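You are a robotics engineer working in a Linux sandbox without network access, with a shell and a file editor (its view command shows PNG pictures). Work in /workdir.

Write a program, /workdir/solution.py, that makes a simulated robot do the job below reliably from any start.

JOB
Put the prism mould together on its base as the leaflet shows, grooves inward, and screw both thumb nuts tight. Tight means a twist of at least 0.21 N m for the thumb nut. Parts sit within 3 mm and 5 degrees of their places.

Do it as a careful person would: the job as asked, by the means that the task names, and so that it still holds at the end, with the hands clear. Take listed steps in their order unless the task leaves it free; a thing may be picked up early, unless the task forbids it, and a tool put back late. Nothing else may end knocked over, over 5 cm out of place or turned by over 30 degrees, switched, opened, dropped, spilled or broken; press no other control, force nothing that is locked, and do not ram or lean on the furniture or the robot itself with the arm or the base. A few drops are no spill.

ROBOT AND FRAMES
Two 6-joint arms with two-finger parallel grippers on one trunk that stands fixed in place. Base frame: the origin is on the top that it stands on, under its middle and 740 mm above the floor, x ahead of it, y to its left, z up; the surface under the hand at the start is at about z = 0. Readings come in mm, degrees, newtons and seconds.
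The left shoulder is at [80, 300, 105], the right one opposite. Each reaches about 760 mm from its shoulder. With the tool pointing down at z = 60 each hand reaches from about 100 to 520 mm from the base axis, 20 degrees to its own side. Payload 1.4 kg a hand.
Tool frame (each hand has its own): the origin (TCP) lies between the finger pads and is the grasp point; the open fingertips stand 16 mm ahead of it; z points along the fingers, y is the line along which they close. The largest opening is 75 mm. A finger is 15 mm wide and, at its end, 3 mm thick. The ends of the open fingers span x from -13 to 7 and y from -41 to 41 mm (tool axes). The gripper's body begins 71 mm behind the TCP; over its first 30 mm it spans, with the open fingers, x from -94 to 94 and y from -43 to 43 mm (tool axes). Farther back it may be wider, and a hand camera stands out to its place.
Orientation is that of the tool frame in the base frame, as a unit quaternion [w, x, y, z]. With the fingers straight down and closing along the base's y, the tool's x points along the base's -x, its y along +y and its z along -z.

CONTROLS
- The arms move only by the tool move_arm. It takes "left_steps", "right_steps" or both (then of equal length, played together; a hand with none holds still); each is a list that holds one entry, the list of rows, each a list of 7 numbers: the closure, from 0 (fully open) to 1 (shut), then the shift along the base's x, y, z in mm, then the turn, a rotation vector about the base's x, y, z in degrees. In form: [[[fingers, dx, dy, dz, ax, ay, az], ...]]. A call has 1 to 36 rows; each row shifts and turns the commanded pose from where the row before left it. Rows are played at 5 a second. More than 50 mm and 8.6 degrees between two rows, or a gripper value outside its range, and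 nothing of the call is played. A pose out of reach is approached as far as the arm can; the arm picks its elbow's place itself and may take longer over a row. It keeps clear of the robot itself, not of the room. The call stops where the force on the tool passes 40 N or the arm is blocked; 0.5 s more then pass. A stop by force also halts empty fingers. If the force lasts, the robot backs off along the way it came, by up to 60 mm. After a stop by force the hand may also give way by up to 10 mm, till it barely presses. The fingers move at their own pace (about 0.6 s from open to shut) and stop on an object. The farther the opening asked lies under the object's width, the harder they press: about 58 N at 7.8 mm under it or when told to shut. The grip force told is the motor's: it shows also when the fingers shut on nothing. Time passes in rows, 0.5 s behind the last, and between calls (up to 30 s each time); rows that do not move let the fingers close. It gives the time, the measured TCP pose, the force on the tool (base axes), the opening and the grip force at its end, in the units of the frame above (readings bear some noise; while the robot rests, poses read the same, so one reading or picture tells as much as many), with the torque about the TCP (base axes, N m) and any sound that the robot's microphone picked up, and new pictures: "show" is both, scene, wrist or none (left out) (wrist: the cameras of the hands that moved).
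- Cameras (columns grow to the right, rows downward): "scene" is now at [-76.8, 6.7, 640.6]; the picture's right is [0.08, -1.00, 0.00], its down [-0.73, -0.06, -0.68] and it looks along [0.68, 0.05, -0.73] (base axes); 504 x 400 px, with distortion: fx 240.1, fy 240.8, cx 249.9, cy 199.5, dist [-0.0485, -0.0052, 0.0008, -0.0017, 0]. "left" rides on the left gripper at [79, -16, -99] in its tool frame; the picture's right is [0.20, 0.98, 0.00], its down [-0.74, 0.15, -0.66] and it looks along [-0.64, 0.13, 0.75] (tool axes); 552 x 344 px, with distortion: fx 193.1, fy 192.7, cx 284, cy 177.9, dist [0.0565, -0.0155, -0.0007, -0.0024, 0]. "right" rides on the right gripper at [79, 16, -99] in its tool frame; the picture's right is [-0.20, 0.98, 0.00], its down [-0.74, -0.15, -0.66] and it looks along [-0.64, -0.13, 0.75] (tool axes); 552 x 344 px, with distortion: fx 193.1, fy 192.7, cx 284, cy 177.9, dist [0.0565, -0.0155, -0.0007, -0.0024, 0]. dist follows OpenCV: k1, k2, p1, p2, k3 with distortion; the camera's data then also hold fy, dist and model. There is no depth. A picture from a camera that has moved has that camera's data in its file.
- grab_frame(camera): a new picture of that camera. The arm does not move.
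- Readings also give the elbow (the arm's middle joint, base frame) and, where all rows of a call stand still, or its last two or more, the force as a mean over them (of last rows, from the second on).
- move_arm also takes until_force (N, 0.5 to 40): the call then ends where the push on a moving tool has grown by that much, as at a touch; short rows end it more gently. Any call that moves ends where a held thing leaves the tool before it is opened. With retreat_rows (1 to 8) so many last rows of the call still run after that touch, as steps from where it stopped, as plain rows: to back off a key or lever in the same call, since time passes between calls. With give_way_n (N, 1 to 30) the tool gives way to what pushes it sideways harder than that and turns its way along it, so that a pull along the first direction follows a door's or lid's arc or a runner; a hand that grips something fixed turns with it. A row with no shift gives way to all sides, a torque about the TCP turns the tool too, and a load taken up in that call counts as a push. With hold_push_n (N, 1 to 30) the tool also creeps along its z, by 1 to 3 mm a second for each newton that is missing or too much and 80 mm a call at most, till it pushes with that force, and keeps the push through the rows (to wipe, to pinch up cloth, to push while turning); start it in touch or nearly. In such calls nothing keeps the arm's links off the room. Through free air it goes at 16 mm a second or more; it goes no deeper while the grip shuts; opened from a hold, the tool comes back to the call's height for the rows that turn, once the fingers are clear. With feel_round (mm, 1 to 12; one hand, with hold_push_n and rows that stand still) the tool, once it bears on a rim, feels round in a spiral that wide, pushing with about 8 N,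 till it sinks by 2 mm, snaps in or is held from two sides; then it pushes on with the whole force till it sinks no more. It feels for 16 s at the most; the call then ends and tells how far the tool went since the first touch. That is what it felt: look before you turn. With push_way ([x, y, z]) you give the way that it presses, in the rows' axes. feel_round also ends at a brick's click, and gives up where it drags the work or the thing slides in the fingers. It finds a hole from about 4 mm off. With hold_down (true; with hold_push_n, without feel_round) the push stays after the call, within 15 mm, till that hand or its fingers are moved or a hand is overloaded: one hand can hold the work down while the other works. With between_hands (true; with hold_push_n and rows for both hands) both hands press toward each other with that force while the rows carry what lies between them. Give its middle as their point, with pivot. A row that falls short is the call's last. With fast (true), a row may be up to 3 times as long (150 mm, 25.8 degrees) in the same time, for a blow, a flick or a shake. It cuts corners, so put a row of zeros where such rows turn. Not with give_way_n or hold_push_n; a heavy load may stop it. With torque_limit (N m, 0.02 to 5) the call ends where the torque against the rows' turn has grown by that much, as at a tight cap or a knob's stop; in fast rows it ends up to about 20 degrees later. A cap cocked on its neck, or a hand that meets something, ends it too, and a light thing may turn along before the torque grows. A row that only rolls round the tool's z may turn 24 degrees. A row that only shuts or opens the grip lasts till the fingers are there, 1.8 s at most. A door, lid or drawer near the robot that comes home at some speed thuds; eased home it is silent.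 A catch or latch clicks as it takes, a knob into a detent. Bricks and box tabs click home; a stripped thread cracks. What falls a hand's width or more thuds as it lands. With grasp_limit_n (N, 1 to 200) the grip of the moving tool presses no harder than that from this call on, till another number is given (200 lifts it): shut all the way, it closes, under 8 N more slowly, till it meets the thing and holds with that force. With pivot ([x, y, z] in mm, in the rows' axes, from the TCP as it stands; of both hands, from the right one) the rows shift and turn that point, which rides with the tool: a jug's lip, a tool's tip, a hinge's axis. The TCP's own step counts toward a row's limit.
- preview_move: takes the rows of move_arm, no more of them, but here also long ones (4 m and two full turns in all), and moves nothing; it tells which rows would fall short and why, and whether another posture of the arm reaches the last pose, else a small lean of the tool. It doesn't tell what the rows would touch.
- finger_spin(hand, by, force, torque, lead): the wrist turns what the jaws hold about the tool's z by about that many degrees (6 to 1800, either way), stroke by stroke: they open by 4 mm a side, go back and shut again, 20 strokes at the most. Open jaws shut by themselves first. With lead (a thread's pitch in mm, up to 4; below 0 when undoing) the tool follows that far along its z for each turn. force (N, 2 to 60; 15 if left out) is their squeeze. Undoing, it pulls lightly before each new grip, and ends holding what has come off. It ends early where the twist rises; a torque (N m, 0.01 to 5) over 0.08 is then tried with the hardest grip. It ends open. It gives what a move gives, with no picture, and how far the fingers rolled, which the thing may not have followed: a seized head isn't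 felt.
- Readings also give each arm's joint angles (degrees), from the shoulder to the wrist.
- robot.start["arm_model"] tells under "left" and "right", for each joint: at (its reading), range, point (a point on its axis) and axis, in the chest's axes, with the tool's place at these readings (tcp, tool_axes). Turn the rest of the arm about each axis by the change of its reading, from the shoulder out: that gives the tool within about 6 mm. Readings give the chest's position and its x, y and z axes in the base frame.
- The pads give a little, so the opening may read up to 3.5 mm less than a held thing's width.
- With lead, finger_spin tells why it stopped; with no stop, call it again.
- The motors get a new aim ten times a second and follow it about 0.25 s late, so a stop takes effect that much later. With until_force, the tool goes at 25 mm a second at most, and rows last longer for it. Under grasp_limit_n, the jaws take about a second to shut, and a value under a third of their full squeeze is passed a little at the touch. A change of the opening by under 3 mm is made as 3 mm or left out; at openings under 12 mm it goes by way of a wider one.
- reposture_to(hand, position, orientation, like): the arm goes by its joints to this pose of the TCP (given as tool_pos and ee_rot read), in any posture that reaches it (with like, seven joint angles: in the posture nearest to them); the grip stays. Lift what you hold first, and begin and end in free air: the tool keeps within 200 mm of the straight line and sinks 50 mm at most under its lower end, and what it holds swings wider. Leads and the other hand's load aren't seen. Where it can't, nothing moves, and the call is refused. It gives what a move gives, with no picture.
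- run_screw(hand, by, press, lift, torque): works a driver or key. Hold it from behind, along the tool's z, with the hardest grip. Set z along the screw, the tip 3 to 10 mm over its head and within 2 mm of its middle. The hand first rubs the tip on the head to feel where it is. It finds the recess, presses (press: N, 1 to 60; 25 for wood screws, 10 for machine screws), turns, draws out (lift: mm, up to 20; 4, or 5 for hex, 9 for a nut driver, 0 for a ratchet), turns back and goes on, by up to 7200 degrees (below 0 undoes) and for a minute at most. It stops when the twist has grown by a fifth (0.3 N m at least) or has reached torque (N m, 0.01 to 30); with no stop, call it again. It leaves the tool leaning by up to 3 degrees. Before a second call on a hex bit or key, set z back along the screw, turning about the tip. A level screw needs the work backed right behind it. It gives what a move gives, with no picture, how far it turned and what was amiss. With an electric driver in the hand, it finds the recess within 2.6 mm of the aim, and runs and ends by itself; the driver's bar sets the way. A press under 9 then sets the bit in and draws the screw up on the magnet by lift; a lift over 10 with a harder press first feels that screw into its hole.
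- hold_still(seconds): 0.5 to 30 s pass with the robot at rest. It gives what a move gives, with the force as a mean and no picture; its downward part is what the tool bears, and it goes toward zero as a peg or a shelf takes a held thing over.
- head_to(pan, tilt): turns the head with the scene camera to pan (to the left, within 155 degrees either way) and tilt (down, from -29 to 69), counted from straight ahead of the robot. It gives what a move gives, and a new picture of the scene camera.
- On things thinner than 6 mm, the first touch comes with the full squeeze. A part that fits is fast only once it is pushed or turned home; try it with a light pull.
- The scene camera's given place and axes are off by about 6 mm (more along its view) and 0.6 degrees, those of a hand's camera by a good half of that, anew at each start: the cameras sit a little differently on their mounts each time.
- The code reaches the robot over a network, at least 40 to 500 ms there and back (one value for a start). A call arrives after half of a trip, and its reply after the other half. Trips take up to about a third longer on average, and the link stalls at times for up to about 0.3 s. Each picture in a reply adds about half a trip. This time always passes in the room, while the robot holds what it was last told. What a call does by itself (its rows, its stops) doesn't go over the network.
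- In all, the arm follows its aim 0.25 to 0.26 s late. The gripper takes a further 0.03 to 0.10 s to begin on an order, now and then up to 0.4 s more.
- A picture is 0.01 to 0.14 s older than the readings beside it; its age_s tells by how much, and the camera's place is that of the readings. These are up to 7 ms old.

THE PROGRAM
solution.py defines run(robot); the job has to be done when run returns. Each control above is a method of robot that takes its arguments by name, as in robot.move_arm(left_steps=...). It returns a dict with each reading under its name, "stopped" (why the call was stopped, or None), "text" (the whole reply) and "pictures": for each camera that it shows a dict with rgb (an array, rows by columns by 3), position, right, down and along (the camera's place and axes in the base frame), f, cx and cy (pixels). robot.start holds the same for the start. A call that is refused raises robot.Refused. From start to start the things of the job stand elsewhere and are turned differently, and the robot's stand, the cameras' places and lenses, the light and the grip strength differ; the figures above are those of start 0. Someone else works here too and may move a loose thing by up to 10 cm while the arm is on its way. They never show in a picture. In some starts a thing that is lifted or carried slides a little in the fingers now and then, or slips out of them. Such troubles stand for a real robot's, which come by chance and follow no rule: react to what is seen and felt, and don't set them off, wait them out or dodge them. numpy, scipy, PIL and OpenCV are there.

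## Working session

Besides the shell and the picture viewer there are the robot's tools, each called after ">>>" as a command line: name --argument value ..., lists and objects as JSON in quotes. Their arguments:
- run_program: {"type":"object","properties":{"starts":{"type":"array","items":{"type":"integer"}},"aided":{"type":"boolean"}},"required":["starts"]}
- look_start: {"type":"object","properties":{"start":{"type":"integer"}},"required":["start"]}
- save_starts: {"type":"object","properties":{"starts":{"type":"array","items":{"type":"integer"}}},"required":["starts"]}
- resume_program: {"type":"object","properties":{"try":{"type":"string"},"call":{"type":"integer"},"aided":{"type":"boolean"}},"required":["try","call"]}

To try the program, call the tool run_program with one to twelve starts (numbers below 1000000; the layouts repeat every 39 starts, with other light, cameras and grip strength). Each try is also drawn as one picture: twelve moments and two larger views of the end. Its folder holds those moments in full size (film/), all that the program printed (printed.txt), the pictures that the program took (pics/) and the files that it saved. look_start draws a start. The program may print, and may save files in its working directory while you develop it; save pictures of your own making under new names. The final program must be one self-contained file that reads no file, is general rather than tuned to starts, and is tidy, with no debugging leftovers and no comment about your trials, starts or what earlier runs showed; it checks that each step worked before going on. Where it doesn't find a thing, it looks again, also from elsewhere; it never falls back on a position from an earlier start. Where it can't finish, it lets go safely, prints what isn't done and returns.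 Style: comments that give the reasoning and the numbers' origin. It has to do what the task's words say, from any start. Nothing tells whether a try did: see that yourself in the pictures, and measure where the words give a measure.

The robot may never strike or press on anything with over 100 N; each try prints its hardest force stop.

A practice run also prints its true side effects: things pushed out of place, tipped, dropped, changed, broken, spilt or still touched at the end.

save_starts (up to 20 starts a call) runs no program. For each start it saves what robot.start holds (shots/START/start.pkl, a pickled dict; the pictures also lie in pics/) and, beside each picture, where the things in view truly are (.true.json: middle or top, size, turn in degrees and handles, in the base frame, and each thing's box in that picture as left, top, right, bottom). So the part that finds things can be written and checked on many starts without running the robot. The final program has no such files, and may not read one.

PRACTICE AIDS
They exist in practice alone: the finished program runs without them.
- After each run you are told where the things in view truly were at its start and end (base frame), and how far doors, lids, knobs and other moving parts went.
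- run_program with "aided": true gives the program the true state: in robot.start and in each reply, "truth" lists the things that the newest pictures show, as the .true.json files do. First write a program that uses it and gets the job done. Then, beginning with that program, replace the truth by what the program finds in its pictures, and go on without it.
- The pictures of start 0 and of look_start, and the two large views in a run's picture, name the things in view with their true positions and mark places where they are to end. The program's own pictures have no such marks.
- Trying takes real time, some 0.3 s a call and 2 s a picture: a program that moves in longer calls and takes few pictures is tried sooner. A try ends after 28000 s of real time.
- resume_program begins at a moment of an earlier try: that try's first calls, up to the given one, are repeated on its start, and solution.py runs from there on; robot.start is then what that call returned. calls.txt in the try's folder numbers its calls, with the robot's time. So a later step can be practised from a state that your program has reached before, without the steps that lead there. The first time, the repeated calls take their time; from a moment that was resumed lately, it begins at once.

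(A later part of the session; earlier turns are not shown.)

```bash
cd /workdir; cat src/c_vision.py
```

```text
# ---------------------------------------------------------------------------- the filter

class Belief:
    """Mean and covariance of everything that is not known exactly."""

    def __init__(self):
        self.x, self.P = np.zeros(0), np.zeros((0, 0))

    def add(self, sigmas):
        n, k = len(self.x), len(sigmas)
        self.x, self.P = np.r_[self.x, np.zeros(k)], np.pad(self.P, (0, k))
        self.loosen(slice(n, n + k), sigmas)
        return slice(n, n + k)

    def loosen(self, slot, sigmas, keep=1.0):
        """Keeps that share of what is known about `slot` and adds new doubt."""
        self.x[slot] *= keep
        self.P[slot, :] *= keep
        self.P[:, slot] *= keep
        self.P[slot, slot] += np.diag(np.square(sigmas))

    def posterior(self, H, weight, value):
        """Mean and covariance if H @ (x - self.x) were measured as `value`."""
        HW = H.T * weight
        P = np.linalg.solve(np.eye(len(self.x)) + self.P @ (HW @ H), self.P)
        return self.x + P @ (HW @ value), (P + P.T) / 2


class Thing:
    """A part or camera with an uncertain pose in its parent: the world (None), a hand or the base."""

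    def __init__(self, belief, kind, anchor, sigmas, parent=None, shape=None):
        self.belief, self.kind, self.anchor, self.parent = belief, kind, anchor, parent
        self.shape = shape or SHAPES.get(kind)
        self.slot = belief.add(sigmas)
        self.match, self.marks = 0.0, 0     # how well and with how many points the last picture showed it

    def frame(self, x):
        """Its pose in the world for state x, and how that moves with x (as a twist at the origin)."""
        above, G = self.parent.frame(x) if self.parent else (np.eye(4), np.zeros((6, len(x))))
        T = above @ nudge(self.anchor, x[self.slot])
        G[:, self.slot] += twist_map(T[:3, 3], above[:3, :3])
        return T, G

    @property
    def pose(self):
        return self.frame(self.belief.x)[0]

    @property
    def local(self):
        return nudge(self.anchor, self.belief.x[self.slot])

    def put(self, anchor, sigmas, parent=None):
        """Forgets the old pose for a new one."""
        self.anchor, self.parent = anchor, parent
        self.belief.loosen(self.slot, sigmas, keep=0)

    def hand_over(self, parent, sigmas):
        """Lets it ride with a new parent from here on, keeping what is known of their relation."""
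        b = self.belief
        T, G = self.frame(b.x)
        above, G_above = parent.frame(b.x) if parent else (np.eye(4), 0)
        F = np.eye(len(b.x))
        F[self.slot] = inv(twist_map(T[:3, 3], above[:3, :3])) @ (G - G_above)
        b.P, b.x[self.slot] = F @ b.P @ F.T, 0
        self.anchor, self.parent = inv(above) @ T, parent
        b.loosen(self.slot, sigmas)

    def constrain(self, local, sigmas):
        """Tells the filter that contact holds it at this pose in its parent, to within `sigmas`."""
        b = self.belief
        b.x, b.P = b.posterior(np.eye(len(b.x))[self.slot], np.power(sigmas, -2.0), step_between(self.local, local))


# ---------------------------------------------------------------------------- matching edges

def hidden_by(boxes, eye, points):
    """Which points lie behind one of the boxes (shrunk a little, so that their own edges show)."""
    rays = points - eye
    rays = 1 / np.where(np.abs(rays) < 1e-9, 1e-9, rays)[:, None]
    t0, t1 = (boxes[:, 0] + 0.45 - eye) * rays, (boxes[:, 1] - 0.45 - eye) * rays
    enter, leave = np.minimum(t0, t1).max(2), np.maximum(t0, t1).min(2)
    return ((enter < leave) & (enter < 1) & (leave > 0)).any(1)


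def edge_strength(gradient, change):
    """The expected change counts in full; any other change counts less, since light varies."""
    size = norm(gradient, axis=-1)
    return np.where(change.any(-1), np.maximum((gradient * change).sum(-1), 0.35 * size), size)


class Marks:
    """The edge points that a picture should show: owner, edge, world point, pixel, normal, change."""

    def __init__(self, **columns):
        self.__dict__.update(columns)

    def __len__(self):
        return len(self.owner)

    def only(self, which):
        return Marks(**{name: column[which] for name, column in vars(self).items()})


Fit = namedtuple('Fit', 'x P marks trust score')


class View:
    """One picture, with the camera that took it and the things that may be in it."""

    def __init__(self, picture, camera, things):
        self.camera, self.things, self.belief = camera, things, camera.belief
        self.focal = np.array([picture['f'], picture['fy']])
        self.centre = np.array([picture['cx'], picture['cy']]) - 0.5    # pixel centres are integers here
        self.dist = picture['dist']
        self.rgb = picture['rgb']
        r, g, b = cv2.split(cv2.GaussianBlur(self.rgb.astype(np.float32), (0, 0), 0.5))
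        self.channels = np.dstack([(r + g + b) / 3, 2 * g - r - b, b - r])
        smooth = cv2.GaussianBlur(self.channels, (0, 0), 0.8)
        self.du, self.dv = cv2.Sobel(smooth, -1, 1, 0) / 4, cv2.Sobel(smooth, -1, 0, 1) / 4
        self.blocked, self.maps = np.zeros(self.rgb.shape[:2], np.uint8), {}

    def project(self, points):
        """Pixels of points in camera axes; those far outside the lens model land off the picture."""
        depth = np.maximum(points[..., 2], 1e-3)
        x, y = points[..., 0] / depth, points[..., 1] / depth
        k1, k2, p1, p2, _ = self.dist
        r = np.minimum(x * x + y * y, 3.6)
        gain = 1 + r * (k1 + r * k2)
        u, v = x * gain + 2 * p1 * x * y + p2 * (r + 2 * x * x), y * gain + p1 * (r + 2 * y * y) + 2 * p2 * x * y
        return np.clip(np.stack([u, v], -1), -20, 20) * self.focal + self.centre

    def block(self, points, margin):
        """Leaves out the part of the picture that a convex piece (in camera axes) covers."""
        outline = cv2.convexHull(self.project(points).round().astype(np.int32))
        cv2.fillConvexPoly(self.blocked, outline, 1)
        cv2.polylines(self.blocked, [outline], True, 1, 2 * margin + 1)

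    def free(self, pixels):
        height, width = self.blocked.shape
        u, v = np.moveaxis(pixels.round().astype(int), -1, 0)
        inside = (u > 3) & (u < width - 4) & (v > 4) & (v < height - 4)
        return inside & (self.blocked[v.clip(0, height - 1), u.clip(0, width - 1)] == 0)

    def marks(self, wanted, x, spacing=3.0):
        """The visible edge points of the wanted things for state x, about `spacing` pixels apart."""
        eye = self.camera.frame(x)[0]
        poses = {thing: thing.frame(x)[0] for thing in {*self.things, *wanted}}
        columns = []
        for i, thing in enumerate(wanted):
            s, T = thing.shape, inv(eye) @ poses[thing]
            sight = inv(T)[:3, 3] - s.point
            side = np.cross(s.along, sight)
            side /= norm(side, axis=1, keepdims=True) + 1e-9
            level = np.cross(side, s.along) / norm(s.along, axis=1, keepdims=True)
            sine = np.minimum(np.abs(s.radius) / ((sight * level).sum(1) + 1e-9), 0.99)[:, None]
            point = s.point + s.radius[:, None] * side * np.sqrt(1 - sine ** 2) + np.abs(s.radius)[:, None] * sine * level
            pixel = self.project(carry(T, point))
            along = self.project(carry(T, point + s.along)) - pixel
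            length = norm(along, axis=1) + 1e-9
            normal = along[:, ::-1] * (-1, 1) / length[:, None]
            normal[((self.project(carry(T, point + 0.1 * s.inward)) - pixel) * normal).sum(1) < 0] *= -1
            keep = ~s.face.any(1) | ((s.face * sight).sum(1) > 0.08 * norm(sight, axis=1))
            keep &= np.arange(len(pixel)) * 0.618 % 1 < length / spacing      # thins them out evenly
            if thing.kind != 'fingers':
                keep &= self.free(pixel)
            # Edges against the floor have shadows and mirror images beside them.
            slack = np.hypot(0.2, (s.slack + 0.25 * ~s.change.any(1) * (s.radius == 0)) * self.focal[0] / norm(sight, axis=1))
            columns.append([c[keep] for c in (np.full(len(pixel), i), s.edge + 1000 * i,
                                              carry(poses[thing], point), pixel, normal, s.change, slack)])
        m = Marks(**dict(zip(('owner', 'edge', 'point', 'pixel', 'normal', 'change', 'slack'),
                             map(np.concatenate, zip(*columns)))))
        for thing in self.things:
            back = inv(poses[thing])
            m = m.only(~hidden_by(thing.shape.boxes, carry(back, eye[:3, 3]), carry(back, m.point)))
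        return m

    def slopes(self, wanted, m, x):
        """How far each mark moves along its normal, in pixels, per unit of the state."""
        eye, G_eye = self.camera.frame(x)
        g = np.stack([((self.project(carry(inv(eye), m.point + 0.01 * e)) - m.pixel) * m.normal).sum(1) / 0.01
                      for e in np.eye(3)], 1)
        rows, H = np.c_[g, np.cross(m.point, g) * RAD], np.zeros((len(m), len(x)))
        for i, thing in enumerate(wanted):
            H[m.owner == i] = rows[m.owner == i] @ (thing.frame(x)[1] - G_eye)
        return H

    def edges(self, m, reach):
        """Offsets and strengths of the four clearest edges along each mark's normal."""
        offsets = np.arange(-reach - 1.5, reach + 1.6, 0.5)
        profile = 0
        for k in (-1, 0, 1):
            at = m.pixel[:, None] + offsets[:, None] * m.normal[:, None] + k * (m.normal[:, None, ::-1] * (-1, 1))
            profile += cv2.remap(self.channels, at.astype(np.float32), None, cv2.INTER_CUBIC,
                                 borderMode=cv2.BORDER_REPLICATE) / 3
        g = edge_strength((profile[:, 4:] + profile[:, 3:-1] - profile[:, 1:-3] - profile[:, :-4]) / 3,
                          m.change[:, None])
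        before, here, after = g[:, :-2], g[:, 1:-1], g[:, 2:]
        peak = np.where((here > before) & (here >= after) & (here > 2), here, 0)
        where = offsets[3:-3] + np.clip(0.25 * (before - after) / np.minimum(before - 2 * here + after, -1e-6), -1, 1)
        best = np.argsort(-peak, 1)[:, :4]
        return np.take_along_axis(where, best, 1), np.take_along_axis(peak, best, 1)

    def fit(self, wanted, x, reaches):
        """Pulls the things' edges onto the picture's, from ever closer, starting at state x."""
        b = self.belief
        for reach in reaches:
            m = self.marks(wanted, x)
            if not len(m):
                return Fit(b.x, b.P, m, np.zeros(0), 0.0)
            H, start, each = self.slopes(wanted, m, x), x, np.arange(len(m))
            offset, strength = self.edges(m, reach)
            merit = strength ** 2 / (strength ** 2 + 25) * (strength / (strength.max(1, keepdims=True) + 1e-6)) ** 0.7
            for width in (reach / 2, reach / 3, reach / 3.5):
                score = merit * np.exp(-0.5 * ((offset - (H @ (x - start))[:, None]) / width) ** 2)
                pick = score.argmax(1)
                trust = score[each, pick] / (score[each, pick] + 0.1)
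                # A point is good to 0.3 px, but a whole edge can be off by its slack, however long it is.
                weight = trust / (0.3 ** 2 + m.slack ** 2 * np.bincount(m.edge, trust)[m.edge]) / max(1, width) ** 2
                value = offset[each, pick] + H @ (start - b.x)
                x, P = b.posterior(H, weight, value)
        moved = H @ (x - b.x)
        surprise = moved * weight @ (value - moved)     # the squared distance from the belief, in its sigmas
        return Fit(x, P, m, trust, (trust - 0.3).sum() - 0.25 * surprise)

    def guesses(self, group, count):
        """States to start a fit from: the best of a grid over what is most in doubt. Also that doubt in pixels."""
        b = self.belief
        m = self.marks(group, b.x)
        m = m.only(slice(None, None, 1 + len(m) // 250))
        if len(m) < 8:
            return [b.x], 0.0
        values, vectors = np.linalg.eigh(b.P)
        root = vectors * np.sqrt(np.maximum(values, 0))
        slopes = self.slopes(group, m, b.x) @ root
        ways = np.linalg.svd(slopes, full_matrices=False)[2][:4]
        # Sliding along a bar moves only a few marks, so the spread is taken from those that move most.
        spread = np.percentile(np.abs(slopes @ ways.T), 92, axis=0) + 1e-6
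        if spread.max() < 1.2:
            return [b.x], spread.max()
        pitch = 2.0
        while np.prod(2 * (3 * spread // pitch) + 1) > 12000:
            pitch *= 1.15
        grid = np.array(list(itertools.product(*(np.arange(-n, n + 1) for n in 3 * spread // pitch))))
        grid = grid[norm(grid * pitch / spread, axis=1) < 3.6]
        steps = grid * pitch / spread @ ways @ root.T

        eye, G_eye = self.camera.frame(b.x)
        pivot = m.point.mean(0)
        move = steps @ (inv(twist_map(pivot)) @ (group[0].frame(b.x)[1] - G_eye)).T
        moved = (m.point - pivot) @ turn(move[:, 3:]).transpose(0, 2, 1) + pivot + move[:, None, :3]
        u, v = np.moveaxis(self.project(carry(inv(eye), moved)).round().astype(int), -1, 0)
        u, v = u.clip(0, self.rgb.shape[1] - 1), v.clip(0, self.rgb.shape[0] - 1)
        sector = np.round(np.arctan2(m.normal[:, 1], m.normal[:, 0]) / (np.pi / 8)) % 16
        groups, group = np.unique(np.c_[np.where(m.change.any(1), sector, sector % 8), m.change], axis=0, return_inverse=True)
        score = np.zeros(len(steps))
        for k, key in enumerate(groups):
            near = cv2.GaussianBlur(self.clear_edges(*key), (0, 0), 0.7 * pitch)
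            score += near[v[:, group.ravel() == k], u[:, group.ravel() == k]].sum(1)
        chosen = []
        for _ in range(count):
            chosen.append(score.argmax())
            score[np.abs(grid - grid[chosen[-1]]).max(1) < 2.5] = -1
        return [b.x + steps[k] for k in dict.fromkeys(chosen)], spread.max()

    def clear_edges(self, sector, *change):
        """A map, 0 to 1, of the edges whose normal points into that sixteenth of the circle."""
        if (sector, change) not in self.maps:
            c, s = np.float32([np.cos(sector * np.pi / 8), np.sin(sector * np.pi / 8)])
            across, along = c * self.du + s * self.dv, c * self.dv - s * self.du
            clear = np.maximum(edge_strength(across, np.float32(change)) - norm(along, axis=2), 0)
            self.maps[sector, change] = cv2.dilate(clear ** 2 / (clear ** 2 + 50) * (1 - self.blocked), np.ones((3, 3)))
        return self.maps[sector, change]

    def best_fit(self, group):
        starts, doubt = self.guesses(group, 5)
        reaches = (8, 5, 3, 2) if doubt > 12 else (5, 3, 2) if doubt > 1.2 else (3, 2)
        return max((self.fit(group, x, reaches) for x in starts), key=lambda fit: fit.score)

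    def correct(self, groups, jolts=(), enough=0.45):
        """Corrects the belief by the groups of things whose edges are found; gives the things in these.

        A group moves with its first thing. `jolts` tells, for such things as may have been pushed or
        have slid, by how much that might be.
        """
        b, found = self.belief, []
        x, P = b.x.copy(), b.P.copy()
        # Which edge is which gets settled group by group, best seen first; then all count together.
        for group in sorted(groups, key=lambda g: -len(self.marks(g, x)) * (1 + 3 * (g[0].kind == 'base'))):
            first = group[0]
            fit, jolt = self.best_fit(group), np.zeros(6)
            if first in jolts:
                calm = b.P.copy()
                b.loosen(first.slot, jolts[first])
                other, b.P = self.best_fit(group), calm
                if other.score > fit.score + 3 + 0.02 * len(fit.marks):
                    print('      jolt', first.kind, other.x[first.slot] - b.x[first.slot], round(fit.score, 1), round(other.score, 1))
                    fit, jolt = other, jolts[first]
            for i, thing in enumerate(group):
                trust = fit.trust[fit.marks.owner == i]
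                thing.marks, thing.match = len(trust), trust.sum() / max(len(trust), 1)
            if len(fit.marks) >= 12 and fit.trust.mean() > enough:
                found += group
                b.x, b.P = fit.x.copy(), fit.P.copy()
                P[first.slot, first.slot] += np.diag(np.square(jolt))
        start, b.x, b.P = b.x, x, P
        if found:
            b.x, b.P = self.fit(found, start, (2.5, 2))[:2]
        return found
```

```bash
cd /workdir; cat src/d_arm.py
```

```text
# ---------------------------------------------------------------------------- the arms

JOINTS = [0, 1, 3, 4, 5, 6]     # the third of the seven joint readings is a dummy
SHOULDER, WRIST = 1, 3          # pitch joints; the wrist's limit bounds the reach with fingers down
NO_LOAD = np.zeros(3), 0.0      # centre in tool axes, weight in newtons


class Arm:
    """One arm: where its tool truly is, and how to get it to a true pose in spite of its friction."""

    # Per joint, from comparing readings with pictures of the base.
    OFFSET = (0.8, 0.8, 1.2, 3.0, 3.0, 2.5)             # spread of the constant reading errors
    WANDER = np.array([0.05, 0.06, 0.08, 0.12, 0.12, 0.12])      # the part that changes with posture
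    FLEX = np.array([0.47, 0.08, 0.02, 0.11, 0.08, 0.11])        # share of its lag that the reading doesn't show
    FRICTION = (0.55, 1.3, 1.1, 0.8, 0.85, 0.65)        # how far a moving joint trails its aim
    STICTION = np.array([0.15, 0.5, 0.4, 0.4, 0.25, 0.2])       # a shorter step may not break it loose
    COMPLIANCE = np.array([0.7, 0.7, 0.65, 7, 7.5, 7])  # degrees that it yields to a load of 1 N m

    def __init__(self, robot, name, belief):
        self.robot, self.name, self.belief = robot, name, belief
        start = robot.start
        model, chest = start['arm_model'][name], np.array(start['chest position'])
        self.home, self.range = np.array(model['at'])[JOINTS], np.array(model['range'])[JOINTS]
        self.points, self.axes = np.array(model['point'])[JOINTS] + chest, np.array(model['axis'])[JOINTS]
        self.axes /= norm(self.axes, axis=1, keepdims=True)
        self.home_pose = pose(np.array(model['tcp']) + chest, turn(turn_vector(np.array(model['tool_axes']).T)))
        self.side = np.sign(self.points[0, 1])

        self.offset, self.shift = belief.add(self.OFFSET), belief.add((10, 10, 8))
        self.sag, self.flex = belief.add((0.4, 0.4, 0.4)), belief.add((0.05, 0.02, 0.02, 0.03, 0.03, 0.03))
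        self.wander = belief.add(self.WANDER)

        self.reading = self.aim = self.read_joints(start)
        self.joints, self.lag = self.reading, np.zeros(6)
        self.opening, self.closure = start[name + '_grip_width'], 0.0
        self.held, self.load = None, NO_LOAD
        # A joint rests anywhere in a band about its aim. Its middle and half width are learnt on the way.
        self.band = np.c_[np.zeros(6), self.FRICTION]
        self.band_doubt = np.tile(np.diag([0.2 ** 2, 0.2 ** 2]), (6, 1, 1))

        mount = inv(self.read_pose(start)) @ camera_pose(start['pictures'][name])
        self.camera = Thing(belief, 'camera', mount, (3.3, 2.2, 3.3, 0.3, 0.3, 0.3), self)
        self.fingers = Thing(belief, 'fingers', np.eye(4), np.zeros(6), self, finger_shape(np.sign(mount[1, 3])))

    # ---- kinematics

    def forward(self, q):
        """Tool poses for a stack of joint angles, and their Jacobians at the tool."""
        q = np.atleast_2d(q)
        R, p = np.tile(np.eye(3), (len(q), 1, 1)), np.zeros((len(q), 3))
        points, axes = [], []
        for point, axis, angle in zip(self.points, self.axes, (q - self.home).T):
            points.append(R @ point + p)
            axes.append(R @ axis)
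            R = R @ turn(np.outer(angle, axis))
            p = points[-1] - R @ point
        T = np.tile(np.eye(4), (len(q), 1, 1))
        T[:, :3, :3], T[:, :3, 3] = R @ self.home_pose[:3, :3], R @ self.home_pose[:3, 3] + p
        axes, levers = np.stack(axes, 2), T[:, :3, 3:] - np.stack(points, 2)
        return T, np.concatenate([np.cross(axes, levers, axis=1) * RAD, axes], 1)

    def inverse(self, goals, q, lean=False):
        """Joint angles for a stack of poses. With `lean`, the tool tilts where the wrist would hit its limit."""
        q = np.tile(q, (len(goals), 1)) if np.ndim(q) == 1 else q.copy()
        for _ in range(40):
            T, J = self.forward(q)
            error = np.c_[goals[:, :3, 3] - T[:, :3, 3], turn_vector(goals[:, :3, :3] @ T[:, :3, :3].transpose(0, 2, 1))]
            step = np.linalg.solve(J, error[..., None])[..., 0]
            if lean:
                way = np.linalg.solve(J, np.c_[np.zeros((len(q), 3)), J[:, 3:, WRIST]][..., None])[..., 0]
                excess = q[:, WRIST] + step[:, WRIST] - self.limits()[WRIST, 1] - self.errors(self.belief.x, q)[:, WRIST] + 0.5
                step -= way * (np.maximum(excess, 0) / way[:, WRIST])[:, None]
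            q += step * np.minimum(1, 15 / (np.abs(step).max(1, keepdims=True) + 1e-9))
            if np.abs(step).max() < 2e-3:
                break
        return q

    def limits(self):
        """The robot refuses aims within 2 degrees of a limit, and the aim runs ahead by the friction."""
        return self.range + (3.8, -3.8)

    def weight_levers(self, q):
        """Lever of the hand's weight about the three pitch joints, in units of 300 mm."""
        return self.forward(q)[1][:, 2, 1:4] / (300 * RAD)

    def errors(self, x, q):
        """True joint angles minus `joints`, for a stack of postures."""
        errors = np.tile(x[self.offset] + x[self.wander] + x[self.flex] * self.lag, (len(np.atleast_2d(q)), 1))
        errors[:, 1:4] += x[self.sag] * self.weight_levers(q)
        return errors

    def frame(self, x):
        """The tool's true pose for state x, and how that moves with x (see Thing.frame)."""
        (T,), (J,) = self.forward(self.joints + self.errors(x, self.joints))
        T[:3, 3] += x[self.shift]
        J, G = twist_map(T[:3, 3]) @ J, np.zeros((6, len(x)))
        G[:, self.offset] = G[:, self.wander] = J
        G[:, self.flex], G[:, self.sag] = J * self.lag, J[:, 1:4] * self.weight_levers(self.joints)
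        G[:3, self.shift] = np.eye(3)
        return T, G

    @property
    def pose(self):
        return self.frame(self.belief.x)[0]

    def joints_for(self, poses, lean=False):
        """The values of `joints` that put the tool truly at these poses."""
        x = self.belief.x
        q = self.inverse(pose(-x[self.shift]) @ np.array(poses), self.joints, lean)
        q[:, 5] = (q[:, 5] + 180) % 360 - 180
        return q - self.errors(x, q)

    def poses_at(self, q):
        return pose(self.belief.x[self.shift]) @ self.forward(q + self.errors(self.belief.x, q))[0]

    def room(self, poses):
        """For each pose, how many degrees the joint nearest to its limit has left (negative: out of reach)."""
        q, limits = self.joints_for(poses), self.limits()
        room = np.minimum(q - limits[:, 0], limits[:, 1] - q).min(1)
        return np.where(norm((self.poses_at(q) - poses)[:, :3, 3], axis=1) < 1, room, -99)

    # ---- readings

    def read_pose(self, reply):
        w, *xyz = reply[self.name + '_ee_rot']
        return pose(reply[self.name + '_tool_pos'], Rotation.from_quat([*xyz, w]).as_matrix())

    def read_joints(self, reply):
        """Joint readings come in steps of 0.1 degrees, 0.7 mm at the tool; the pose reading refines them."""
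        q = np.array(reply[self.name + '_joint angles'])[JOINTS]
        (T,), (J,) = self.forward(q)
        return q + np.linalg.solve(J.T @ J + np.eye(6), J.T @ step_between(T, self.read_pose(reply)))

    def take_in(self, reply):
        self.reply, self.opening = reply, reply[self.name + '_grip_width']
        self.reading = self.read_joints(reply)
        lag = self.reading - self.aim
        joints = self.reading + self.FLEX * lag
        keep = np.exp(-norm(joints - self.joints) / 50)
        jolt = np.hypot(0.01, 0.06 * np.minimum(np.abs(lag - self.lag), 1))
        self.belief.loosen(self.wander, np.hypot(self.WANDER * np.sqrt(1 - keep ** 2), jolt), keep)
        self.band_doubt += np.diag([0.02 ** 2 + (1 - keep) * 0.15 ** 2, 0.01 ** 2 + (1 - keep) * 0.07 ** 2])
        self.joints, self.lag = joints, lag

    def middle(self, q):
        """For a stack of postures, how far from them the aim must lie to carry the load and push no way."""
        T, J = self.forward(q)
        centre, weight = self.load
        lift = J[:, 2] / RAD + np.cross(J[:, 3:].transpose(0, 2, 1), (T[:, :3, :3] @ centre)[:, None])[..., 2]
        return self.band[:, 0] + self.COMPLIANCE * weight * lift / 1000

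    def learn_band(self, heading, shortfall):
        """A joint that has just moved freely has stopped at the trailing edge of its band."""
        for j in np.flatnonzero(heading):
            h, P = np.array([1, heading[j]]), self.band_doubt[j]
            gain = P @ h / (h @ P @ h + 0.13 ** 2)
            self.band[j] += gain * np.clip(shortfall[j], -0.7, 0.7)
            self.band_doubt[j] = P - np.outer(gain, h @ P)

    # ---- moving

    def send(self, aims, rest=1):
        """Plays joint aims as rows of move_arm. Gives False if the robot stopped on the way."""
        poses, rows = self.forward(np.array([self.aim, *aims]))[0], []
        for a, b in zip(poses, poses[1:]):
            step = step_between(a, b)
            n = int(max(norm(step[:3]) / 48, norm(step[3:]) / 8.3)) + 1      # a row may be 50 mm, 8.6 degrees
            rows += [[self.closure, *(step / n).tolist()]] * n
        rows += [[self.closure, 0, 0, 0, 0, 0, 0]] * rest
        for i in range(0, len(rows), 36):
            reply = self.robot.move_arm(**{self.name + '_steps': [rows[i:i + 36]]})
            if reply['stopped'] or 'short' in reply['text']:
                print('STOP', self.name, reply['text'][-300:])
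                self.find_aim(reply)
                return False
        self.aim = aims[-1] if len(aims) else self.aim
        self.take_in(reply)
        return True

    def find_aim(self, reply):
        """After a stop the robot's aim isn't known, so it is set anew to where the arm stands."""
        self.aim = self.read_joints(reply) + self.band[:, 0]
        self.aim = self.aim.clip(*(self.range + (2.5, -2.5)).T)
        T = self.forward(self.aim)[0][0]
        *xyz, w = Rotation.from_matrix(T[:3, :3]).as_quat().tolist()
        self.take_in(self.robot.reposture_to(hand=self.name, position=T[:3, 3].tolist(), orientation=[w, *xyz],
                                             like=reply[self.name + '_joint angles']))

    def follow(self, path, free=True):
        """Leads the joints along `path`, aiming ahead of each by its friction.

        A joint left at the edge of its band slips on later, so in `free` air the aim ends in the middle.
        """
        start = at = turned_at = self.joints
        heading, aims = np.zeros(6), []
        for q, middle in zip(path, self.middle(np.array(path))):
            way = np.where(np.abs(q - at) > 0.02, np.sign(q - at), 0)
            turned_at = np.where(way * heading < 0, at, turned_at)
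            heading, at = np.where(way, way, heading), np.where(way, q, at)
            aims.append(at + middle + heading * self.band[:, 1])
        aims += [aims[-1]] + [at + middle] * free
        done = self.send(np.clip(aims, *(self.range + (2.2, -2.2)).T), rest=0)
        if done and free:
            moved = np.abs(at - turned_at) > np.where(turned_at == start, self.STICTION, 0.45)
            self.learn_band(heading * moved, at - self.joints)
        self.last = at - start, at - self.joints
        return done

    def line(self, start, goal, speed):
        """Joint angles along a straight line between two true poses."""
        step = step_between(start, goal)
        return self.joints_for([nudge(start, step * u) for u in easing(max(norm(step[:3]), 4 * norm(step[3:])), speed)], True)

    def swing(self, start, goal, speed):
        """Joint angles between two true poses, each joint turning evenly, so none passes its limit."""
        a, b = self.joints_for([start, goal], True)
        return a + np.outer(easing(np.max(np.abs(b - a) * (6, 6, 6, 4, 4, 4)), speed), b - a)

    def move(self, goal, speed=100.0, free=True):
        return self.follow(self.line(self.pose, goal, speed), free)

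    def inch(self, goal, point, reach, hover, tolerance):
        """A short move after which `sink` would take `point` (tool axes) exactly where `goal` puts it.

        Friction makes every joint that is set moving stop about 0.1 degrees off, so only those are
        moved that gain more than they risk. `reach` is how far the load sticks out from the point.
        Gives False, without moving, if that is so within `tolerance` at about `hover` above the goal.
        """
        wanted, J = self.joints_for([goal], True)[0] - self.joints, self.jacobian(point)
        sideways = (J - np.outer(J[:, SHOULDER], J[2] / J[2, SHOULDER])) * np.c_[[1, 1, 0, 0.5, 0.5, 0.05 + reach * RAD]]
        best, lowest = np.zeros(6), norm(sideways @ wanted) ** 2
        if lowest > tolerance ** 2:
            lowest = np.inf
            for chosen in map(np.array, itertools.product((False, True), repeat=6)):
                if chosen.any() and not chosen[SHOULDER]:
                    step = np.zeros(6)
                    step[chosen] = np.linalg.lstsq(sideways[:, chosen], sideways @ wanted, rcond=None)[0]
                    cost = norm(sideways @ (wanted - step)) ** 2 + norm(sideways * chosen * 0.1) ** 2
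                    if cost < lowest and step[WRIST] <= max(self.limits()[WRIST, 1] - self.joints[WRIST], 0):
                        best, lowest = step, cost
        too_low = hover - J[2] @ (best - wanted)
        if abs(too_low) > 2:
            best[SHOULDER] = too_low / J[2, SHOULDER]
        if best.any():
            # A step too short to break a joint loose gets a run-up.
            run_up = self.joints - np.sign(best) * 0.5 * (np.abs(best) < self.STICTION)
            self.follow([run_up] * 2 * (run_up != self.joints).any() + [self.joints + best / 2, self.joints + best])
        return best.any()

    def sink(self, point, depth):
        """Lowers `point` by the shoulder alone: however that joint sticks and slips, the way is the same."""
        step = np.eye(6)[SHOULDER] * -depth / self.jacobian(point)[2, SHOULDER]
        self.follow(self.joints + np.outer((0.25, 0.5, 0.75, 1), step), free=False)

    def jacobian(self, point):
        (T,), (J,) = self.forward(self.joints)
        return np.vstack([J[:3] + np.cross(J[3:].T, T[:3, :3] @ point).T * RAD, J[3:]])

    def picture(self):
        """A picture from the hand's camera, with readings of the same moment."""
        reply = self.robot.move_arm(show='wrist', **{self.name + '_steps': [[[self.closure, 0, 0, 0, 0, 0, 0]]]})
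        self.take_in(reply)
        return reply['pictures'][self.name]

    def relax(self):
        """Moves the aim to the middle of the band, so that the arm neither creeps nor pushes."""
        self.send(self.joints + self.middle(self.joints), rest=0)

    def set_opening(self, opening):
        self.closure = float(np.clip(1 - opening / FULL_OPENING, 0, 1))
        self.send([], rest=2)


def camera_pose(picture):
    return pose(picture['position'], turn(turn_vector(np.c_[picture['right'], picture['down'], picture['along']])))



def easing(length, speed):
    """Shares of a way, one for each row of 0.2 s, that start and end gently."""
    n = int(np.ceil(length / (0.2 * speed) * 1.3 + 0.01))
    u = np.arange(1, n + 1) / n
    return u - 0.5 * np.sin(2 * np.pi * u) / (2 * np.pi)
```

```bash
cd /workdir; cat src/f_job.py; cat devrun.py; cat mock.py; cat build.sh solution.py
```

```text
# ---------------------------------------------------------------------------- ways to hold a part

def grip(x, y, z, yaw, lean):
    """A tool pose in a part's frame; `lean` tilts the hand toward its camera's side."""
    return upright(x, y, z, yaw) @ FINGERS_DOWN @ pose(rotation=turn((0, -lean, 0)))


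def bar_grips(shifts, leans, x=0.0, top=WALL_HEIGHT, yaws=(0,)):
    """Grips across a bar, 8 mm under its top and shifted along it toward the camera, with costs."""
    return [(upright(x, yaw=yaw) @ grip(-shift, 0, top - 8, 0, lean), cost + abs(lean - leans[0]) / 10)
            for yaw in yaws for shift, cost in shifts.items() for lean in leans]


class Handling:
    def __init__(self, weight, width, spare, grips, turns, entry, end=(0, 0, 0)):
        self.weight = weight    # from how far it pulls the arm down
        self.width = width      # between the pads
        self.spare = spare      # room left on each side while the fingers go down over it
        self.grips = grips      # tool poses in the part's frame, with costs
        self.turns = turns      # turns about its upright axis that leave it the same
        self.entry = entry      # how far above its seat it meets what guides it
        self.end = end          # one of the two points of its underside that have to go in


ANY_TURN = range(0, 360, 10)
HANDLING = {
    # The fingers must pass beside the stud, so a plate is held 17 mm past its middle.
    'plate': Handling(7.2, 12, 9, bar_grips({-17: 0, 45: 4}, (0, -5, 5, 10, 15, 20), yaws=(0, 180)), [0], FENCE_TOP - BASE_TOP, (95, 0, 0)),
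    # Held toward the camera, a wall shows it the end that goes into the groove.
    'wall': Handling(5.2, 10, 9, bar_grips({20: 0, 10: 0.5, 30: 0.5, 0: 1.5}, (5, 0, 10, 15, 20, 25, 30)), [0, 180], WALL_HEIGHT, (83, 0, 0)),
    'hopper': Handling(5.5, 5, 9, bar_grips({15: 0, 0: 0.5, 30: 1}, (20, 10, 15, 25, 30, 35, 40), 25, HOPPER_HEIGHT, (90, -90)),
                       [0, 180], STUD_TOP - BASE_TOP - WALL_HEIGHT, (0, STUD_Y, 0)),
    # The fingertips stand 16 mm ahead of the tool's origin, so they end 3 mm above a ring's underside.
    'collar': Handling(0.5, 22, 8, [(grip(0, 0, 20, 0, lean), lean / 10) for lean in (0, 10, 20)], ANY_TURN,
                       STUD_TOP - BASE_TOP - WALL_HEIGHT - EAR_HEIGHT),
    'nut': Handling(0.7, 27.5, 8, [(grip(0, 0, 19, 0, 0), 0)], ANY_TURN,
                    STUD_TOP - BASE_TOP - WALL_HEIGHT - EAR_HEIGHT - COLLAR_HEIGHT),
}

# What may have happened to a thing since it was last seen (see View.correct).
PUSHED = (6, 6, 0, 0, 0, 3)             # on the table
SLID = (4, 0.1, 4, 0.3, 4, 0.3)         # between the pads, in tool axes
SHIFTED = (4, 2, 3, 1.5, 2, 1)          # on the base
PLAY = (0.6, 0.6, 0.02, 0.1, 0.1, 0.3)  # what a seat leaves open


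# ---------------------------------------------------------------------------- the job

class Job:
    def __init__(self, robot):
        self.robot, self.belief, self.things = robot, Belief(), []
        self.left, self.right = self.arms = [Arm(robot, name, self.belief) for name in ('left', 'right')]
        self.placed, self.out = {}, set(self.arms)      # parts by step; arms that are not parked
        for arm in self.arms:
            View(robot.start['pictures'][arm.name], arm.camera, []).correct([[arm.fingers]])

    def parts(self, kind):
        return [thing for thing in self.things if thing.kind == kind]

    # ---- seeing

    def view(self, arm):
        view = View(arm.picture(), arm.camera, self.things)
        for piece in gripper_pieces(arm.opening):
            view.block(carry(inv(arm.camera.local), piece), 3)
        return view

    def look(self, arm, jolts=()):
        """Takes a picture with this hand and corrects the belief; gives the things that it showed."""
        for thing in self.things:
            if thing.parent is None:
                self.belief.loosen(thing.slot, (0.05, 0.05, 0, 0, 0, 0.02))
        mould = [self.base, *self.placed.values()]
        groups = [mould] + [[thing] for thing in self.things if thing not in mould]
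        groups = [group for group in groups if norm(group[0].pose[:2, 3] - arm.pose[:2, 3]) < 160 + 40 * (group is mould)]
        if arm.opening > FULL_OPENING - 0.6 and arm.closure == 0:
            groups.append([arm.fingers])
        return self.view(arm).correct(groups, jolts)

    def see(self, arm, jolts):
        """A look that has to show all these things."""
        found = self.look(arm, jolts)
        for thing in jolts:
            if thing not in found:
                raise Trouble(f'the {thing.kind} is not where it was expected')

    # ---- keeping clear

    def clearance(self, arm, poses, opening, without=None, load=None):
        """Distance, at each tool pose, between the hand (with its load) and the other parts' edges."""
        housing = carry(arm.camera.local, corners((-21, 21), (-21, 21), (-25, 0)))
        pieces = gripper_pieces(opening) + [housing]
        if load:
            pieces += [carry(load.local, corners(*box.T)) for box in load.shape.boxes]
        hulls = [np.unique(ConvexHull(piece).equations.round(3), axis=0) for piece in pieces]
        others = [thing for thing in self.things if thing not in (without, load)]
        points = np.vstack([np.zeros((0, 3))] + [carry(thing.pose, thing.shape.point[::2]) for thing in others])
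        radii = np.concatenate([[]] + [np.abs(thing.shape.radius[::2]) for thing in others])
        result = []
        for T in poses:
            near = norm(points - T[:3, 3], axis=1) < 190
            local = carry(inv(T), points[near])
            result.append(min(((local @ hull[:, :3].T + hull[:, 3]).max(1) - radii[near]).min(initial=99) for hull in hulls))
        return np.array(result)

    def travel(self, arm, goal):
        """Goes up, across and down to `goal`, as low as leaves 15 mm of room on the way across."""
        start = arm.pose
        for height in np.arange(max(start[2, 3], goal[2, 3]), 260, 10):
            a, b = lifted(start, height - start[2, 3]), lifted(goal, height - goal[2, 3])
            across = arm.swing(a, b, 200)
            if self.clearance(arm, arm.poses_at(across), arm.opening, load=arm.held).min() > 15:
                break
        self.out.add(arm)
        arm.follow([*arm.line(start, a, 100), *across, *arm.line(b, goal, 100)])

    def park(self, *arms):
        """Swings the hands out to their own sides, where they hide nothing and are in no one's way."""
        for arm in arms:
            if arm in self.out:
                outward = pose(arm.points[0] * (1, 1, 0)) @ upright(yaw=45 * arm.side)
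                self.travel(arm, outward @ upright(215, 0, 135) @ FINGERS_DOWN)
                self.out.remove(arm)

    def other(self, arm):
        return self.right if arm is self.left else self.left

    # ---- choosing a grip

    def strain(self, arm, part, poses, rise, opening):
        """Cost of working at each tool pose: joints near their limits, the hand near other things."""
        poses = np.array(poses)
        room = np.minimum(arm.room(poses), arm.room(lifted(poses, rise)))
        cost = np.maximum(4 - room, 0) + 10 * np.maximum(-room, 0)
        gap = self.clearance(arm, poses[room > -6], opening, without=part)
        cost[room > -6] += 0.5 * np.maximum(6 - gap, 0) + 5 * np.maximum(1.5 - gap, 0)
        return cost + np.abs(arm.joints_for(poses)[:, 5]) / 100

    def choose(self, arm, part, goal, rise):
        """The grip, and the turns of the part and of its goal, with which both ends are easiest."""
        how, costs = HANDLING[part.kind], []
        for T, up, spare in ((part.pose, 45, how.spare), (goal, rise, 3)):
            poses = [T @ upright(yaw=yaw) @ hold for hold, _ in how.grips for yaw in how.turns]
            costs.append(self.strain(arm, part, poses, up, how.width + 2 * spare).reshape(len(how.grips), -1))
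        total = costs[0].min(1) + costs[1].min(1) + [cost for _, cost in how.grips]
        k = total.argmin()
        print('choose', arm.name, part.kind, k, costs[0][k].min(), costs[1][k].min())
        return Plan(total[k], arm, how.grips[k][0], how.turns[costs[0][k].argmin()], how.turns[costs[1][k].argmin()])

    # ---- picking up

    def pick(self, part, plan):
        how, arm, hold = HANDLING[part.kind], plan.arm, plan.hold
        part.anchor = part.anchor @ upright(yaw=plan.pick_turn)
        over = part.shape.boxes[:, 1, 2].max() - hold[2, 3] + 16       # puts the fingertips level with its top
        self.park(self.other(arm))
        arm.closure = 0.0
        self.travel(arm, lifted(part.pose @ hold, over + 35))
        self.see(arm, {part: PUSHED})
        arm.closure = 1 - (how.width + 2 * how.spare) / FULL_OPENING
        arm.move(lifted(part.pose @ hold, over + 6), speed=60)
        self.see(arm, {part: PUSHED})
        arm.move(part.pose @ hold, speed=50)
        self.see(arm, {part: PUSHED})
        for _ in range(4):
            if not arm.inch(part.pose @ hold, np.zeros(3), 40, hover=0, tolerance=1.0):
                break
        print('  grasp miss', step_between(arm.pose, part.pose @ hold))
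        arm.set_opening(0)
        print('  closed', arm.opening, arm.reply[arm.name + '_grip_force'])
        if not how.width - 4 < arm.opening < how.width + 2:
            raise Trouble(f'the fingers closed to {arm.opening:.0f} mm on the {part.kind}')
        # The pads centre it and square it up; along them it stays as it stood.
        part.hand_over(arm, (0.4, 3, 0.3, 2, 0.3, 2))
        part.constrain(inv(hold), (99, 0.3, 99, 0.6, 99, 0.4))
        arm.held, arm.load = part, (carry(part.local, (0, 0, part.shape.boxes[:, 1, 2].max() / 2)), how.weight)
        arm.band_doubt[:, 0, 0] += (0.03 * how.weight) ** 2
        arm.move(lifted(arm.pose, 25), speed=50)
        self.see(arm, {part: SLID})
        print('  held', step_between(inv(hold), part.local), arm.reply[arm.name + '_force'])

    # ---- putting down

    def heights(self, part, goal):
        """How far the two ends of the part's underside are above their places."""
        ends = np.outer((1, -1), HANDLING[part.kind].end)
        return (carry(part.pose, ends) - carry(goal, ends))[:, 2]

    def over(self, arm, goal, height):
        """The tool pose that has the held part at `height` above its goal."""
        return lifted(goal, height) @ inv(arm.held.local)

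    def line_up(self, arm, goal, entry):
        """Inches the held part over the mouth of its seat; gives how far that shifted it."""
        part, before = arm.held, arm.held.pose
        for tolerance in (0.5, 0.5, 0.5, 0.6, 0.6, 0.7, 0.7, 0.8, 0.9, 1.0):
            if not arm.inch(self.over(arm, goal, entry), part.local[:3, 3], norm(HANDLING[part.kind].end), 5, tolerance):
                break
            print('     inch', step_between(lifted(goal, entry), part.pose), 'step', arm.last[0], 'short', arm.last[1])
        return norm(step_between(before, part.pose)[:3])

    def insert(self, arm, part, seat):
        """Lowers the held part into its seat, a function that gives its pose on the base."""
        how = HANDLING[part.kind]
        jolts = {self.base: PUSHED, part: SLID}

        def goal():
            return self.base.pose @ seat()

        aside = upright(15, -12 * np.sign(seat()[1, 3])) if part.kind == 'plate' else np.eye(4)
        self.travel(arm, self.over(arm, self.base.pose @ aside @ seat(), how.entry + 28))
        self.belief.loosen(part.slot, (0.7, 0.1, 0.7, 0.2, 0.7, 0.1))
        self.see(arm, jolts)
        arm.move(self.over(arm, goal(), how.entry + 7), speed=40)
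        for attempt in range(5):
            for _ in range(4):
                self.see(arm, jolts)
                print('  align', step_between(lifted(goal(), how.entry), part.pose), 'short', arm.last[1])
                if self.line_up(arm, goal(), how.entry) < 3:
                    break
            arm.sink(part.local[:3, 3], self.heights(part, goal()).mean() - how.entry + 4)
            print('  touch', step_between(lifted(goal(), how.entry), part.pose))
            arm.move(self.over(arm, goal(), how.entry - 13), speed=25, free=False)
            self.belief.loosen(self.base.slot, (0.3, 0.3, 0, 0, 0, 0.1))
            self.belief.loosen(part.slot, (0.3, 0.1, 0.3, 0.3, 0.5, 0.2))
            self.see(arm, jolts)
            print('  entered', self.heights(part, goal()) - how.entry, step_between(goal(), part.pose), arm.reply[arm.name + '_force'])
            if self.heights(part, goal()).max() < how.entry - 4.5:
                break
            arm.move(self.over(arm, goal(), how.entry + 8), speed=40, free=False)
            arm.relax()
        else:
            raise Trouble(f'the {part.kind} does not go in')
        for depth in (4, 10, 18):
            arm.move(self.over(arm, goal(), -depth), speed=40, free=False)
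            print('  down', self.heights(part, goal()), step_between(goal(), part.pose), arm.reply[arm.name + '_force'])
            if self.heights(part, goal()).max() < 2:
                break
        self.belief.loosen(self.base.slot, (0.5, 0.5, 0, 0, 0, 0.2))
        self.let_go(arm)
        part.put(seat(), PLAY, self.base)
        self.see(arm, {self.base: PUSHED, part: SHIFTED})
        print('  placed', step_between(seat(), part.local), part.match)

    def let_go(self, arm):
        part = arm.held
        part.hand_over(None, (0.5, 0.5, 0.5, 0.5, 0.5, 0.3))
        arm.held, arm.load = None, NO_LOAD
        arm.relax()
        arm.set_opening(HANDLING[part.kind].width + 8)
        arm.band_doubt[:, 0, 0] += (0.03 * HANDLING[part.kind].weight) ** 2
        arm.move(lifted(arm.pose, 35), speed=50)

    def set_down(self, arm, spot):
        """Stands the held part on the table."""
        part = arm.held
        self.travel(arm, self.over(arm, spot, 25))
        self.see(arm, {part: SLID})
        arm.move(self.over(arm, spot, 5), speed=40)
        arm.move(self.over(arm, spot, -3), speed=20, free=False)
        print('  set down', step_between(spot, part.pose))
        self.let_go(arm)
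        part.put(upright(*part.pose[:2, 3], spot[2, 3], yaw_of(part.pose)), (2, 2, 0.02, 0.01, 0.01, 1))

    # ---- the steps

    def seat(self, step):
        """Where the part of this step belongs, in the base's frame."""
        kind, where = step
        if kind == 'plate':         # its grooves, on its -y side, face the middle
            return upright(0, where * PLATE_Y, BASE_TOP, 90 - 90 * where)
        if kind == 'wall':          # between the grooves' floors, as the plates truly stand in their holders
            a, b = (carry(self.placed['plate', side].local, (where * side, -2, 0)) for side in (1, -1))
            return upright(*(a + b)[:2] / 2, BASE_TOP, np.arctan2(a[1] - b[1], a[0] - b[0]) / RAD)
        below = {'hopper': 0, 'collar': EAR_HEIGHT, 'nut': EAR_HEIGHT + COLLAR_HEIGHT}[kind]
        return upright(0, where * STUD_Y, BASE_TOP + WALL_HEIGHT + below)

    def fetch(self, step):
        """Picks up a part for this step with a hand that can also put it in; gives the plan."""
        kind, _ = step
        goal, rise = self.base.pose @ self.seat(step), HANDLING[kind].entry + 12
        loose = [part for part in self.parts(kind) if part not in self.placed.values()]
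        part = min(loose, key=lambda part: norm(part.pose[:2, 3] - goal[:2, 3]))
        plan = min((self.choose(arm, part, goal, rise) for arm in self.arms), key=lambda plan: plan.cost)
        if plan.cost > 12:      # neither hand reaches both the part and its seat: pass it on by way of the table
            spot = upright(105, -30)
            giver = self.left if part.pose[1, 3] > 0 else self.right
            plan = self.choose(giver, part, spot, 30)
            self.pick(part, plan)
            self.set_down(giver, spot @ upright(yaw=plan.seat_turn))
            plan = self.choose(self.other(giver), part, goal, rise)
        self.pick(part, plan)
        return part, plan

    def do(self, step):
        print('STEP', step)
        part, plan = self.fetch(step)
        if part.kind == 'nut':
            self.screw_on(plan.arm, part, lambda: self.seat(step) @ upright(yaw=plan.seat_turn))
        else:
            self.insert(plan.arm, part, lambda: self.seat(step) @ upright(yaw=plan.seat_turn))
        self.placed[step] = part

    def assemble(self):
        if not self.things:
            self.survey()
            self.base = self.parts('base')[0]
            for arm in (self.right, self.left):
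                self.park(self.other(arm))
                self.travel(arm, lifted(self.base.pose @ upright(-30, 60 * arm.side) @ FINGERS_DOWN, 135))
                self.see(arm, {self.base: PUSHED})
        for step in STEPS:
            if step not in self.placed:
                self.do(step)
        self.park(*self.arms)


Plan = namedtuple('Plan', 'cost arm hold pick_turn seat_turn')
STEPS = [('plate', 1), ('plate', -1), *(('wall', x) for x in GROOVES[::-1]), ('hopper', 0),
         ('collar', -1), ('collar', 1), ('nut', -1), ('nut', 1)]


def run(robot):
    Job(robot).assemble()
"""dev wrapper: logging, truth"""
import main, pickle, time, traceback, re, os, copy, sys
from main import *
from dv import *
class Rec:
    def __init__(s,r): s._r=r; s.start=r.start; s.Refused=r.Refused; s.n=0; s.truth=r.start.get('truth'); s.t=0; s.log=[]
    def __getattr__(s,k):
        f=getattr(s._r,k)
        def g(**kw):
            r=f(**kw); s.n+=1; s.t=r.get('t',s.t)
            if r.get('truth'): s.truth=r['truth']
            s.log.append((k,kw,{a:b for a,b in r.items() if a!='pictures'}))
            t=[l for l in r['text'].split('\n') if not re.match(r'(t:|left_|right_|chest|head|left joints|right joints|picture|truth)',l)]
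            if t and k!='grab_frame': print('   TEXT',s.n,k,str(t)[:400])
            return r
        return g
N=[0]; JOB=[None]
def snapshot(job):
    robot=job.robot; job.robot=None
    for a in job.arms: a.robot=None; rp=getattr(a,'reply',None); a.reply=rp and {k:v for k,v in rp.items() if k!='pictures'}
    try: return pickle.dumps(job)
    finally:
        job.robot=robot
        for a in job.arms: a.robot=robot
_correct=View.correct
def correct(self,groups,*a,**k):
    job=JOB[0]; wanted=[t for g in groups for t in g]
    if job is None: return _correct(self,groups,*a,**k)
    n=N[0]; N[0]+=1; arm=self.camera.parent
    ids=[job.things.index(t) if t in job.things else -1 for t in wanted]
    pickle.dump(dict(job=snapshot(job),arm=arm and arm.name,ids=[[job.things.index(t) if t in job.things else -1 for t in g] for g in groups],jolts={job.things.index(t):j for t,j in dict((a and a[0]) or {}).items()},rgb=cv2.imencode('.png',self.rgb)[1],focal=self.focal,centre=self.centre,dist=self.dist,call=job.robot.n,truth=job.robot.truth),open('looks/%03d.pkl'%n,'wb'))
    pre=self.camera.pose; f=_correct(self,groups,*a,**k); d=step_between(pre,self.camera.pose); self.last=lastfit(self,wanted)
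    cv2.imwrite('looks/%03d.jpg'%n,draw(self,2)[...,::-1],[1,90])
    print('    [%d c%d t%.0f %s] %s | %s'%(n,job.robot.n,job.robot.t,arm.name[0] if arm else 's',d.round(1),' '.join('%s%d:%.2f'%(t.kind[0].upper() if t.parent is arm else t.kind[0],t.marks,t.match) for t in wanted if t.marks>9)))
    return f
View.correct=correct
def truth_survey(self):
    rng=np.random.default_rng(0); seen=[]
    for arm in self.arms: self.park(arm)
    self.robot.grab_frame(camera='scene')
    for k,x,y,z,a in truth_things(self.robot.truth):
        self.things.append(Thing(self.belief,k,upright(x+rng.normal()*2,y+rng.normal()*2,round(z),a+rng.normal()),(4,4,0.02,.01,.01,1.5 if k not in('nut','collar') else 0)))
_do=Job.do
def do(self,step):
    pickle.dump(dict(job=snapshot(self),call=self.robot.n),open('looks/step_%s_%s.pkl'%step,'wb')); print('CALL',self.robot.n,'t',self.robot.t)
    _do(self,step)
    tr=[t for t in truth_things(self.robot.truth or []) if t[0] in ('base',step[0])]
    print('   truth',tr)
Job.do=do
def go(robot,body=None,aided=True,resume=None):
    os.makedirs('looks',exist_ok=True); r=Rec(robot); t0=time.time()
    if aided: Job.survey=truth_survey
    try:
        if resume:
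            d=pickle.load(open(resume,'rb')); job=pickle.loads(d['job']); job.robot=r; r.n=d['call']
            for t in job.things: t.shape=SHAPES[t.kind]
            for a in job.arms: a.robot=r
        else: job=Job(r)
        JOB[0]=job; (body or Job.assemble)(job)
    except Exception: traceback.print_exc(file=sys.stdout)
    pickle.dump(r.log,open('log.pkl','wb'))
    print('real s',time.time()-t0,'cpu',time.process_time())
"""dry run against a crude robot, to catch slips of the pen"""
import main,pickle,numpy as np,devrun,os,sys
from main import *
st=pickle.load(open('shots/0/start.pkl','rb'))
import json
tr=json.load(open('shots/0/pics/000_scene.true.json'))['things']
class R:
    Refused=RuntimeError
    def __init__(s):
        s.start=st; s.arms={n:Arm(s,n,Belief()) for n in('left','right')}; s.q={n:a.reading for n,a in s.arms.items()}; s.w={n:75 for n in s.q}
    def reply(s):
        r=dict(st); r.update(stopped=None,text='',truth=tr)
        for n,a in s.arms.items():
            T=a.forward(s.q[n])[0][0]; q=np.insert(s.q[n],2,0); x,y,z,w=Rotation.from_matrix(T[:3,:3]).as_quat()
            r[n+'_tool_pos']=T[:3,3]; r[n+'_ee_rot']=[w,x,y,z]; r[n+'_joint angles']=q.tolist(); r[n+'_grip_width']=s.w[n]
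        return r
    def grab_frame(s,camera): return s.reply()
    def move_arm(s,show=None,**k):
        for n,a in s.arms.items():
            for row in k.get(n+'_steps',[[]])[0]:
                a.aim=a.inverse(nudge(a.forward(a.aim)[0][0],np.array(row[1:]))[None],a.aim)[0]
                mid=a.aim-devrun.JOB[0].arms[n=='right'].middle(s.q[n])[0]; f=np.array(Arm.FRICTION)/(1+Arm.FLEX)
                s.q[n]=np.clip(s.q[n],mid-f,mid+f); s.w[n]=max(75*(1-row[0]),W[0])
        return s.reply()
W=[0]
_pick=Job.pick
def pick(self,part,plan): W[0]=HANDLING[part.kind].width; _pick(self,part,plan)
Job.pick=pick
View.correct=lambda s,g,j=(),**k:sum(g,[])
os.makedirs('/tmp/m',exist_ok=True); os.chdir('/tmp/m'); devrun.go(R())
cat /workdir/src/*.py > /workdir/main.py
import sys; sys.path.insert(0,'/workdir')
import devrun
def run(robot): devrun.go(robot)
```

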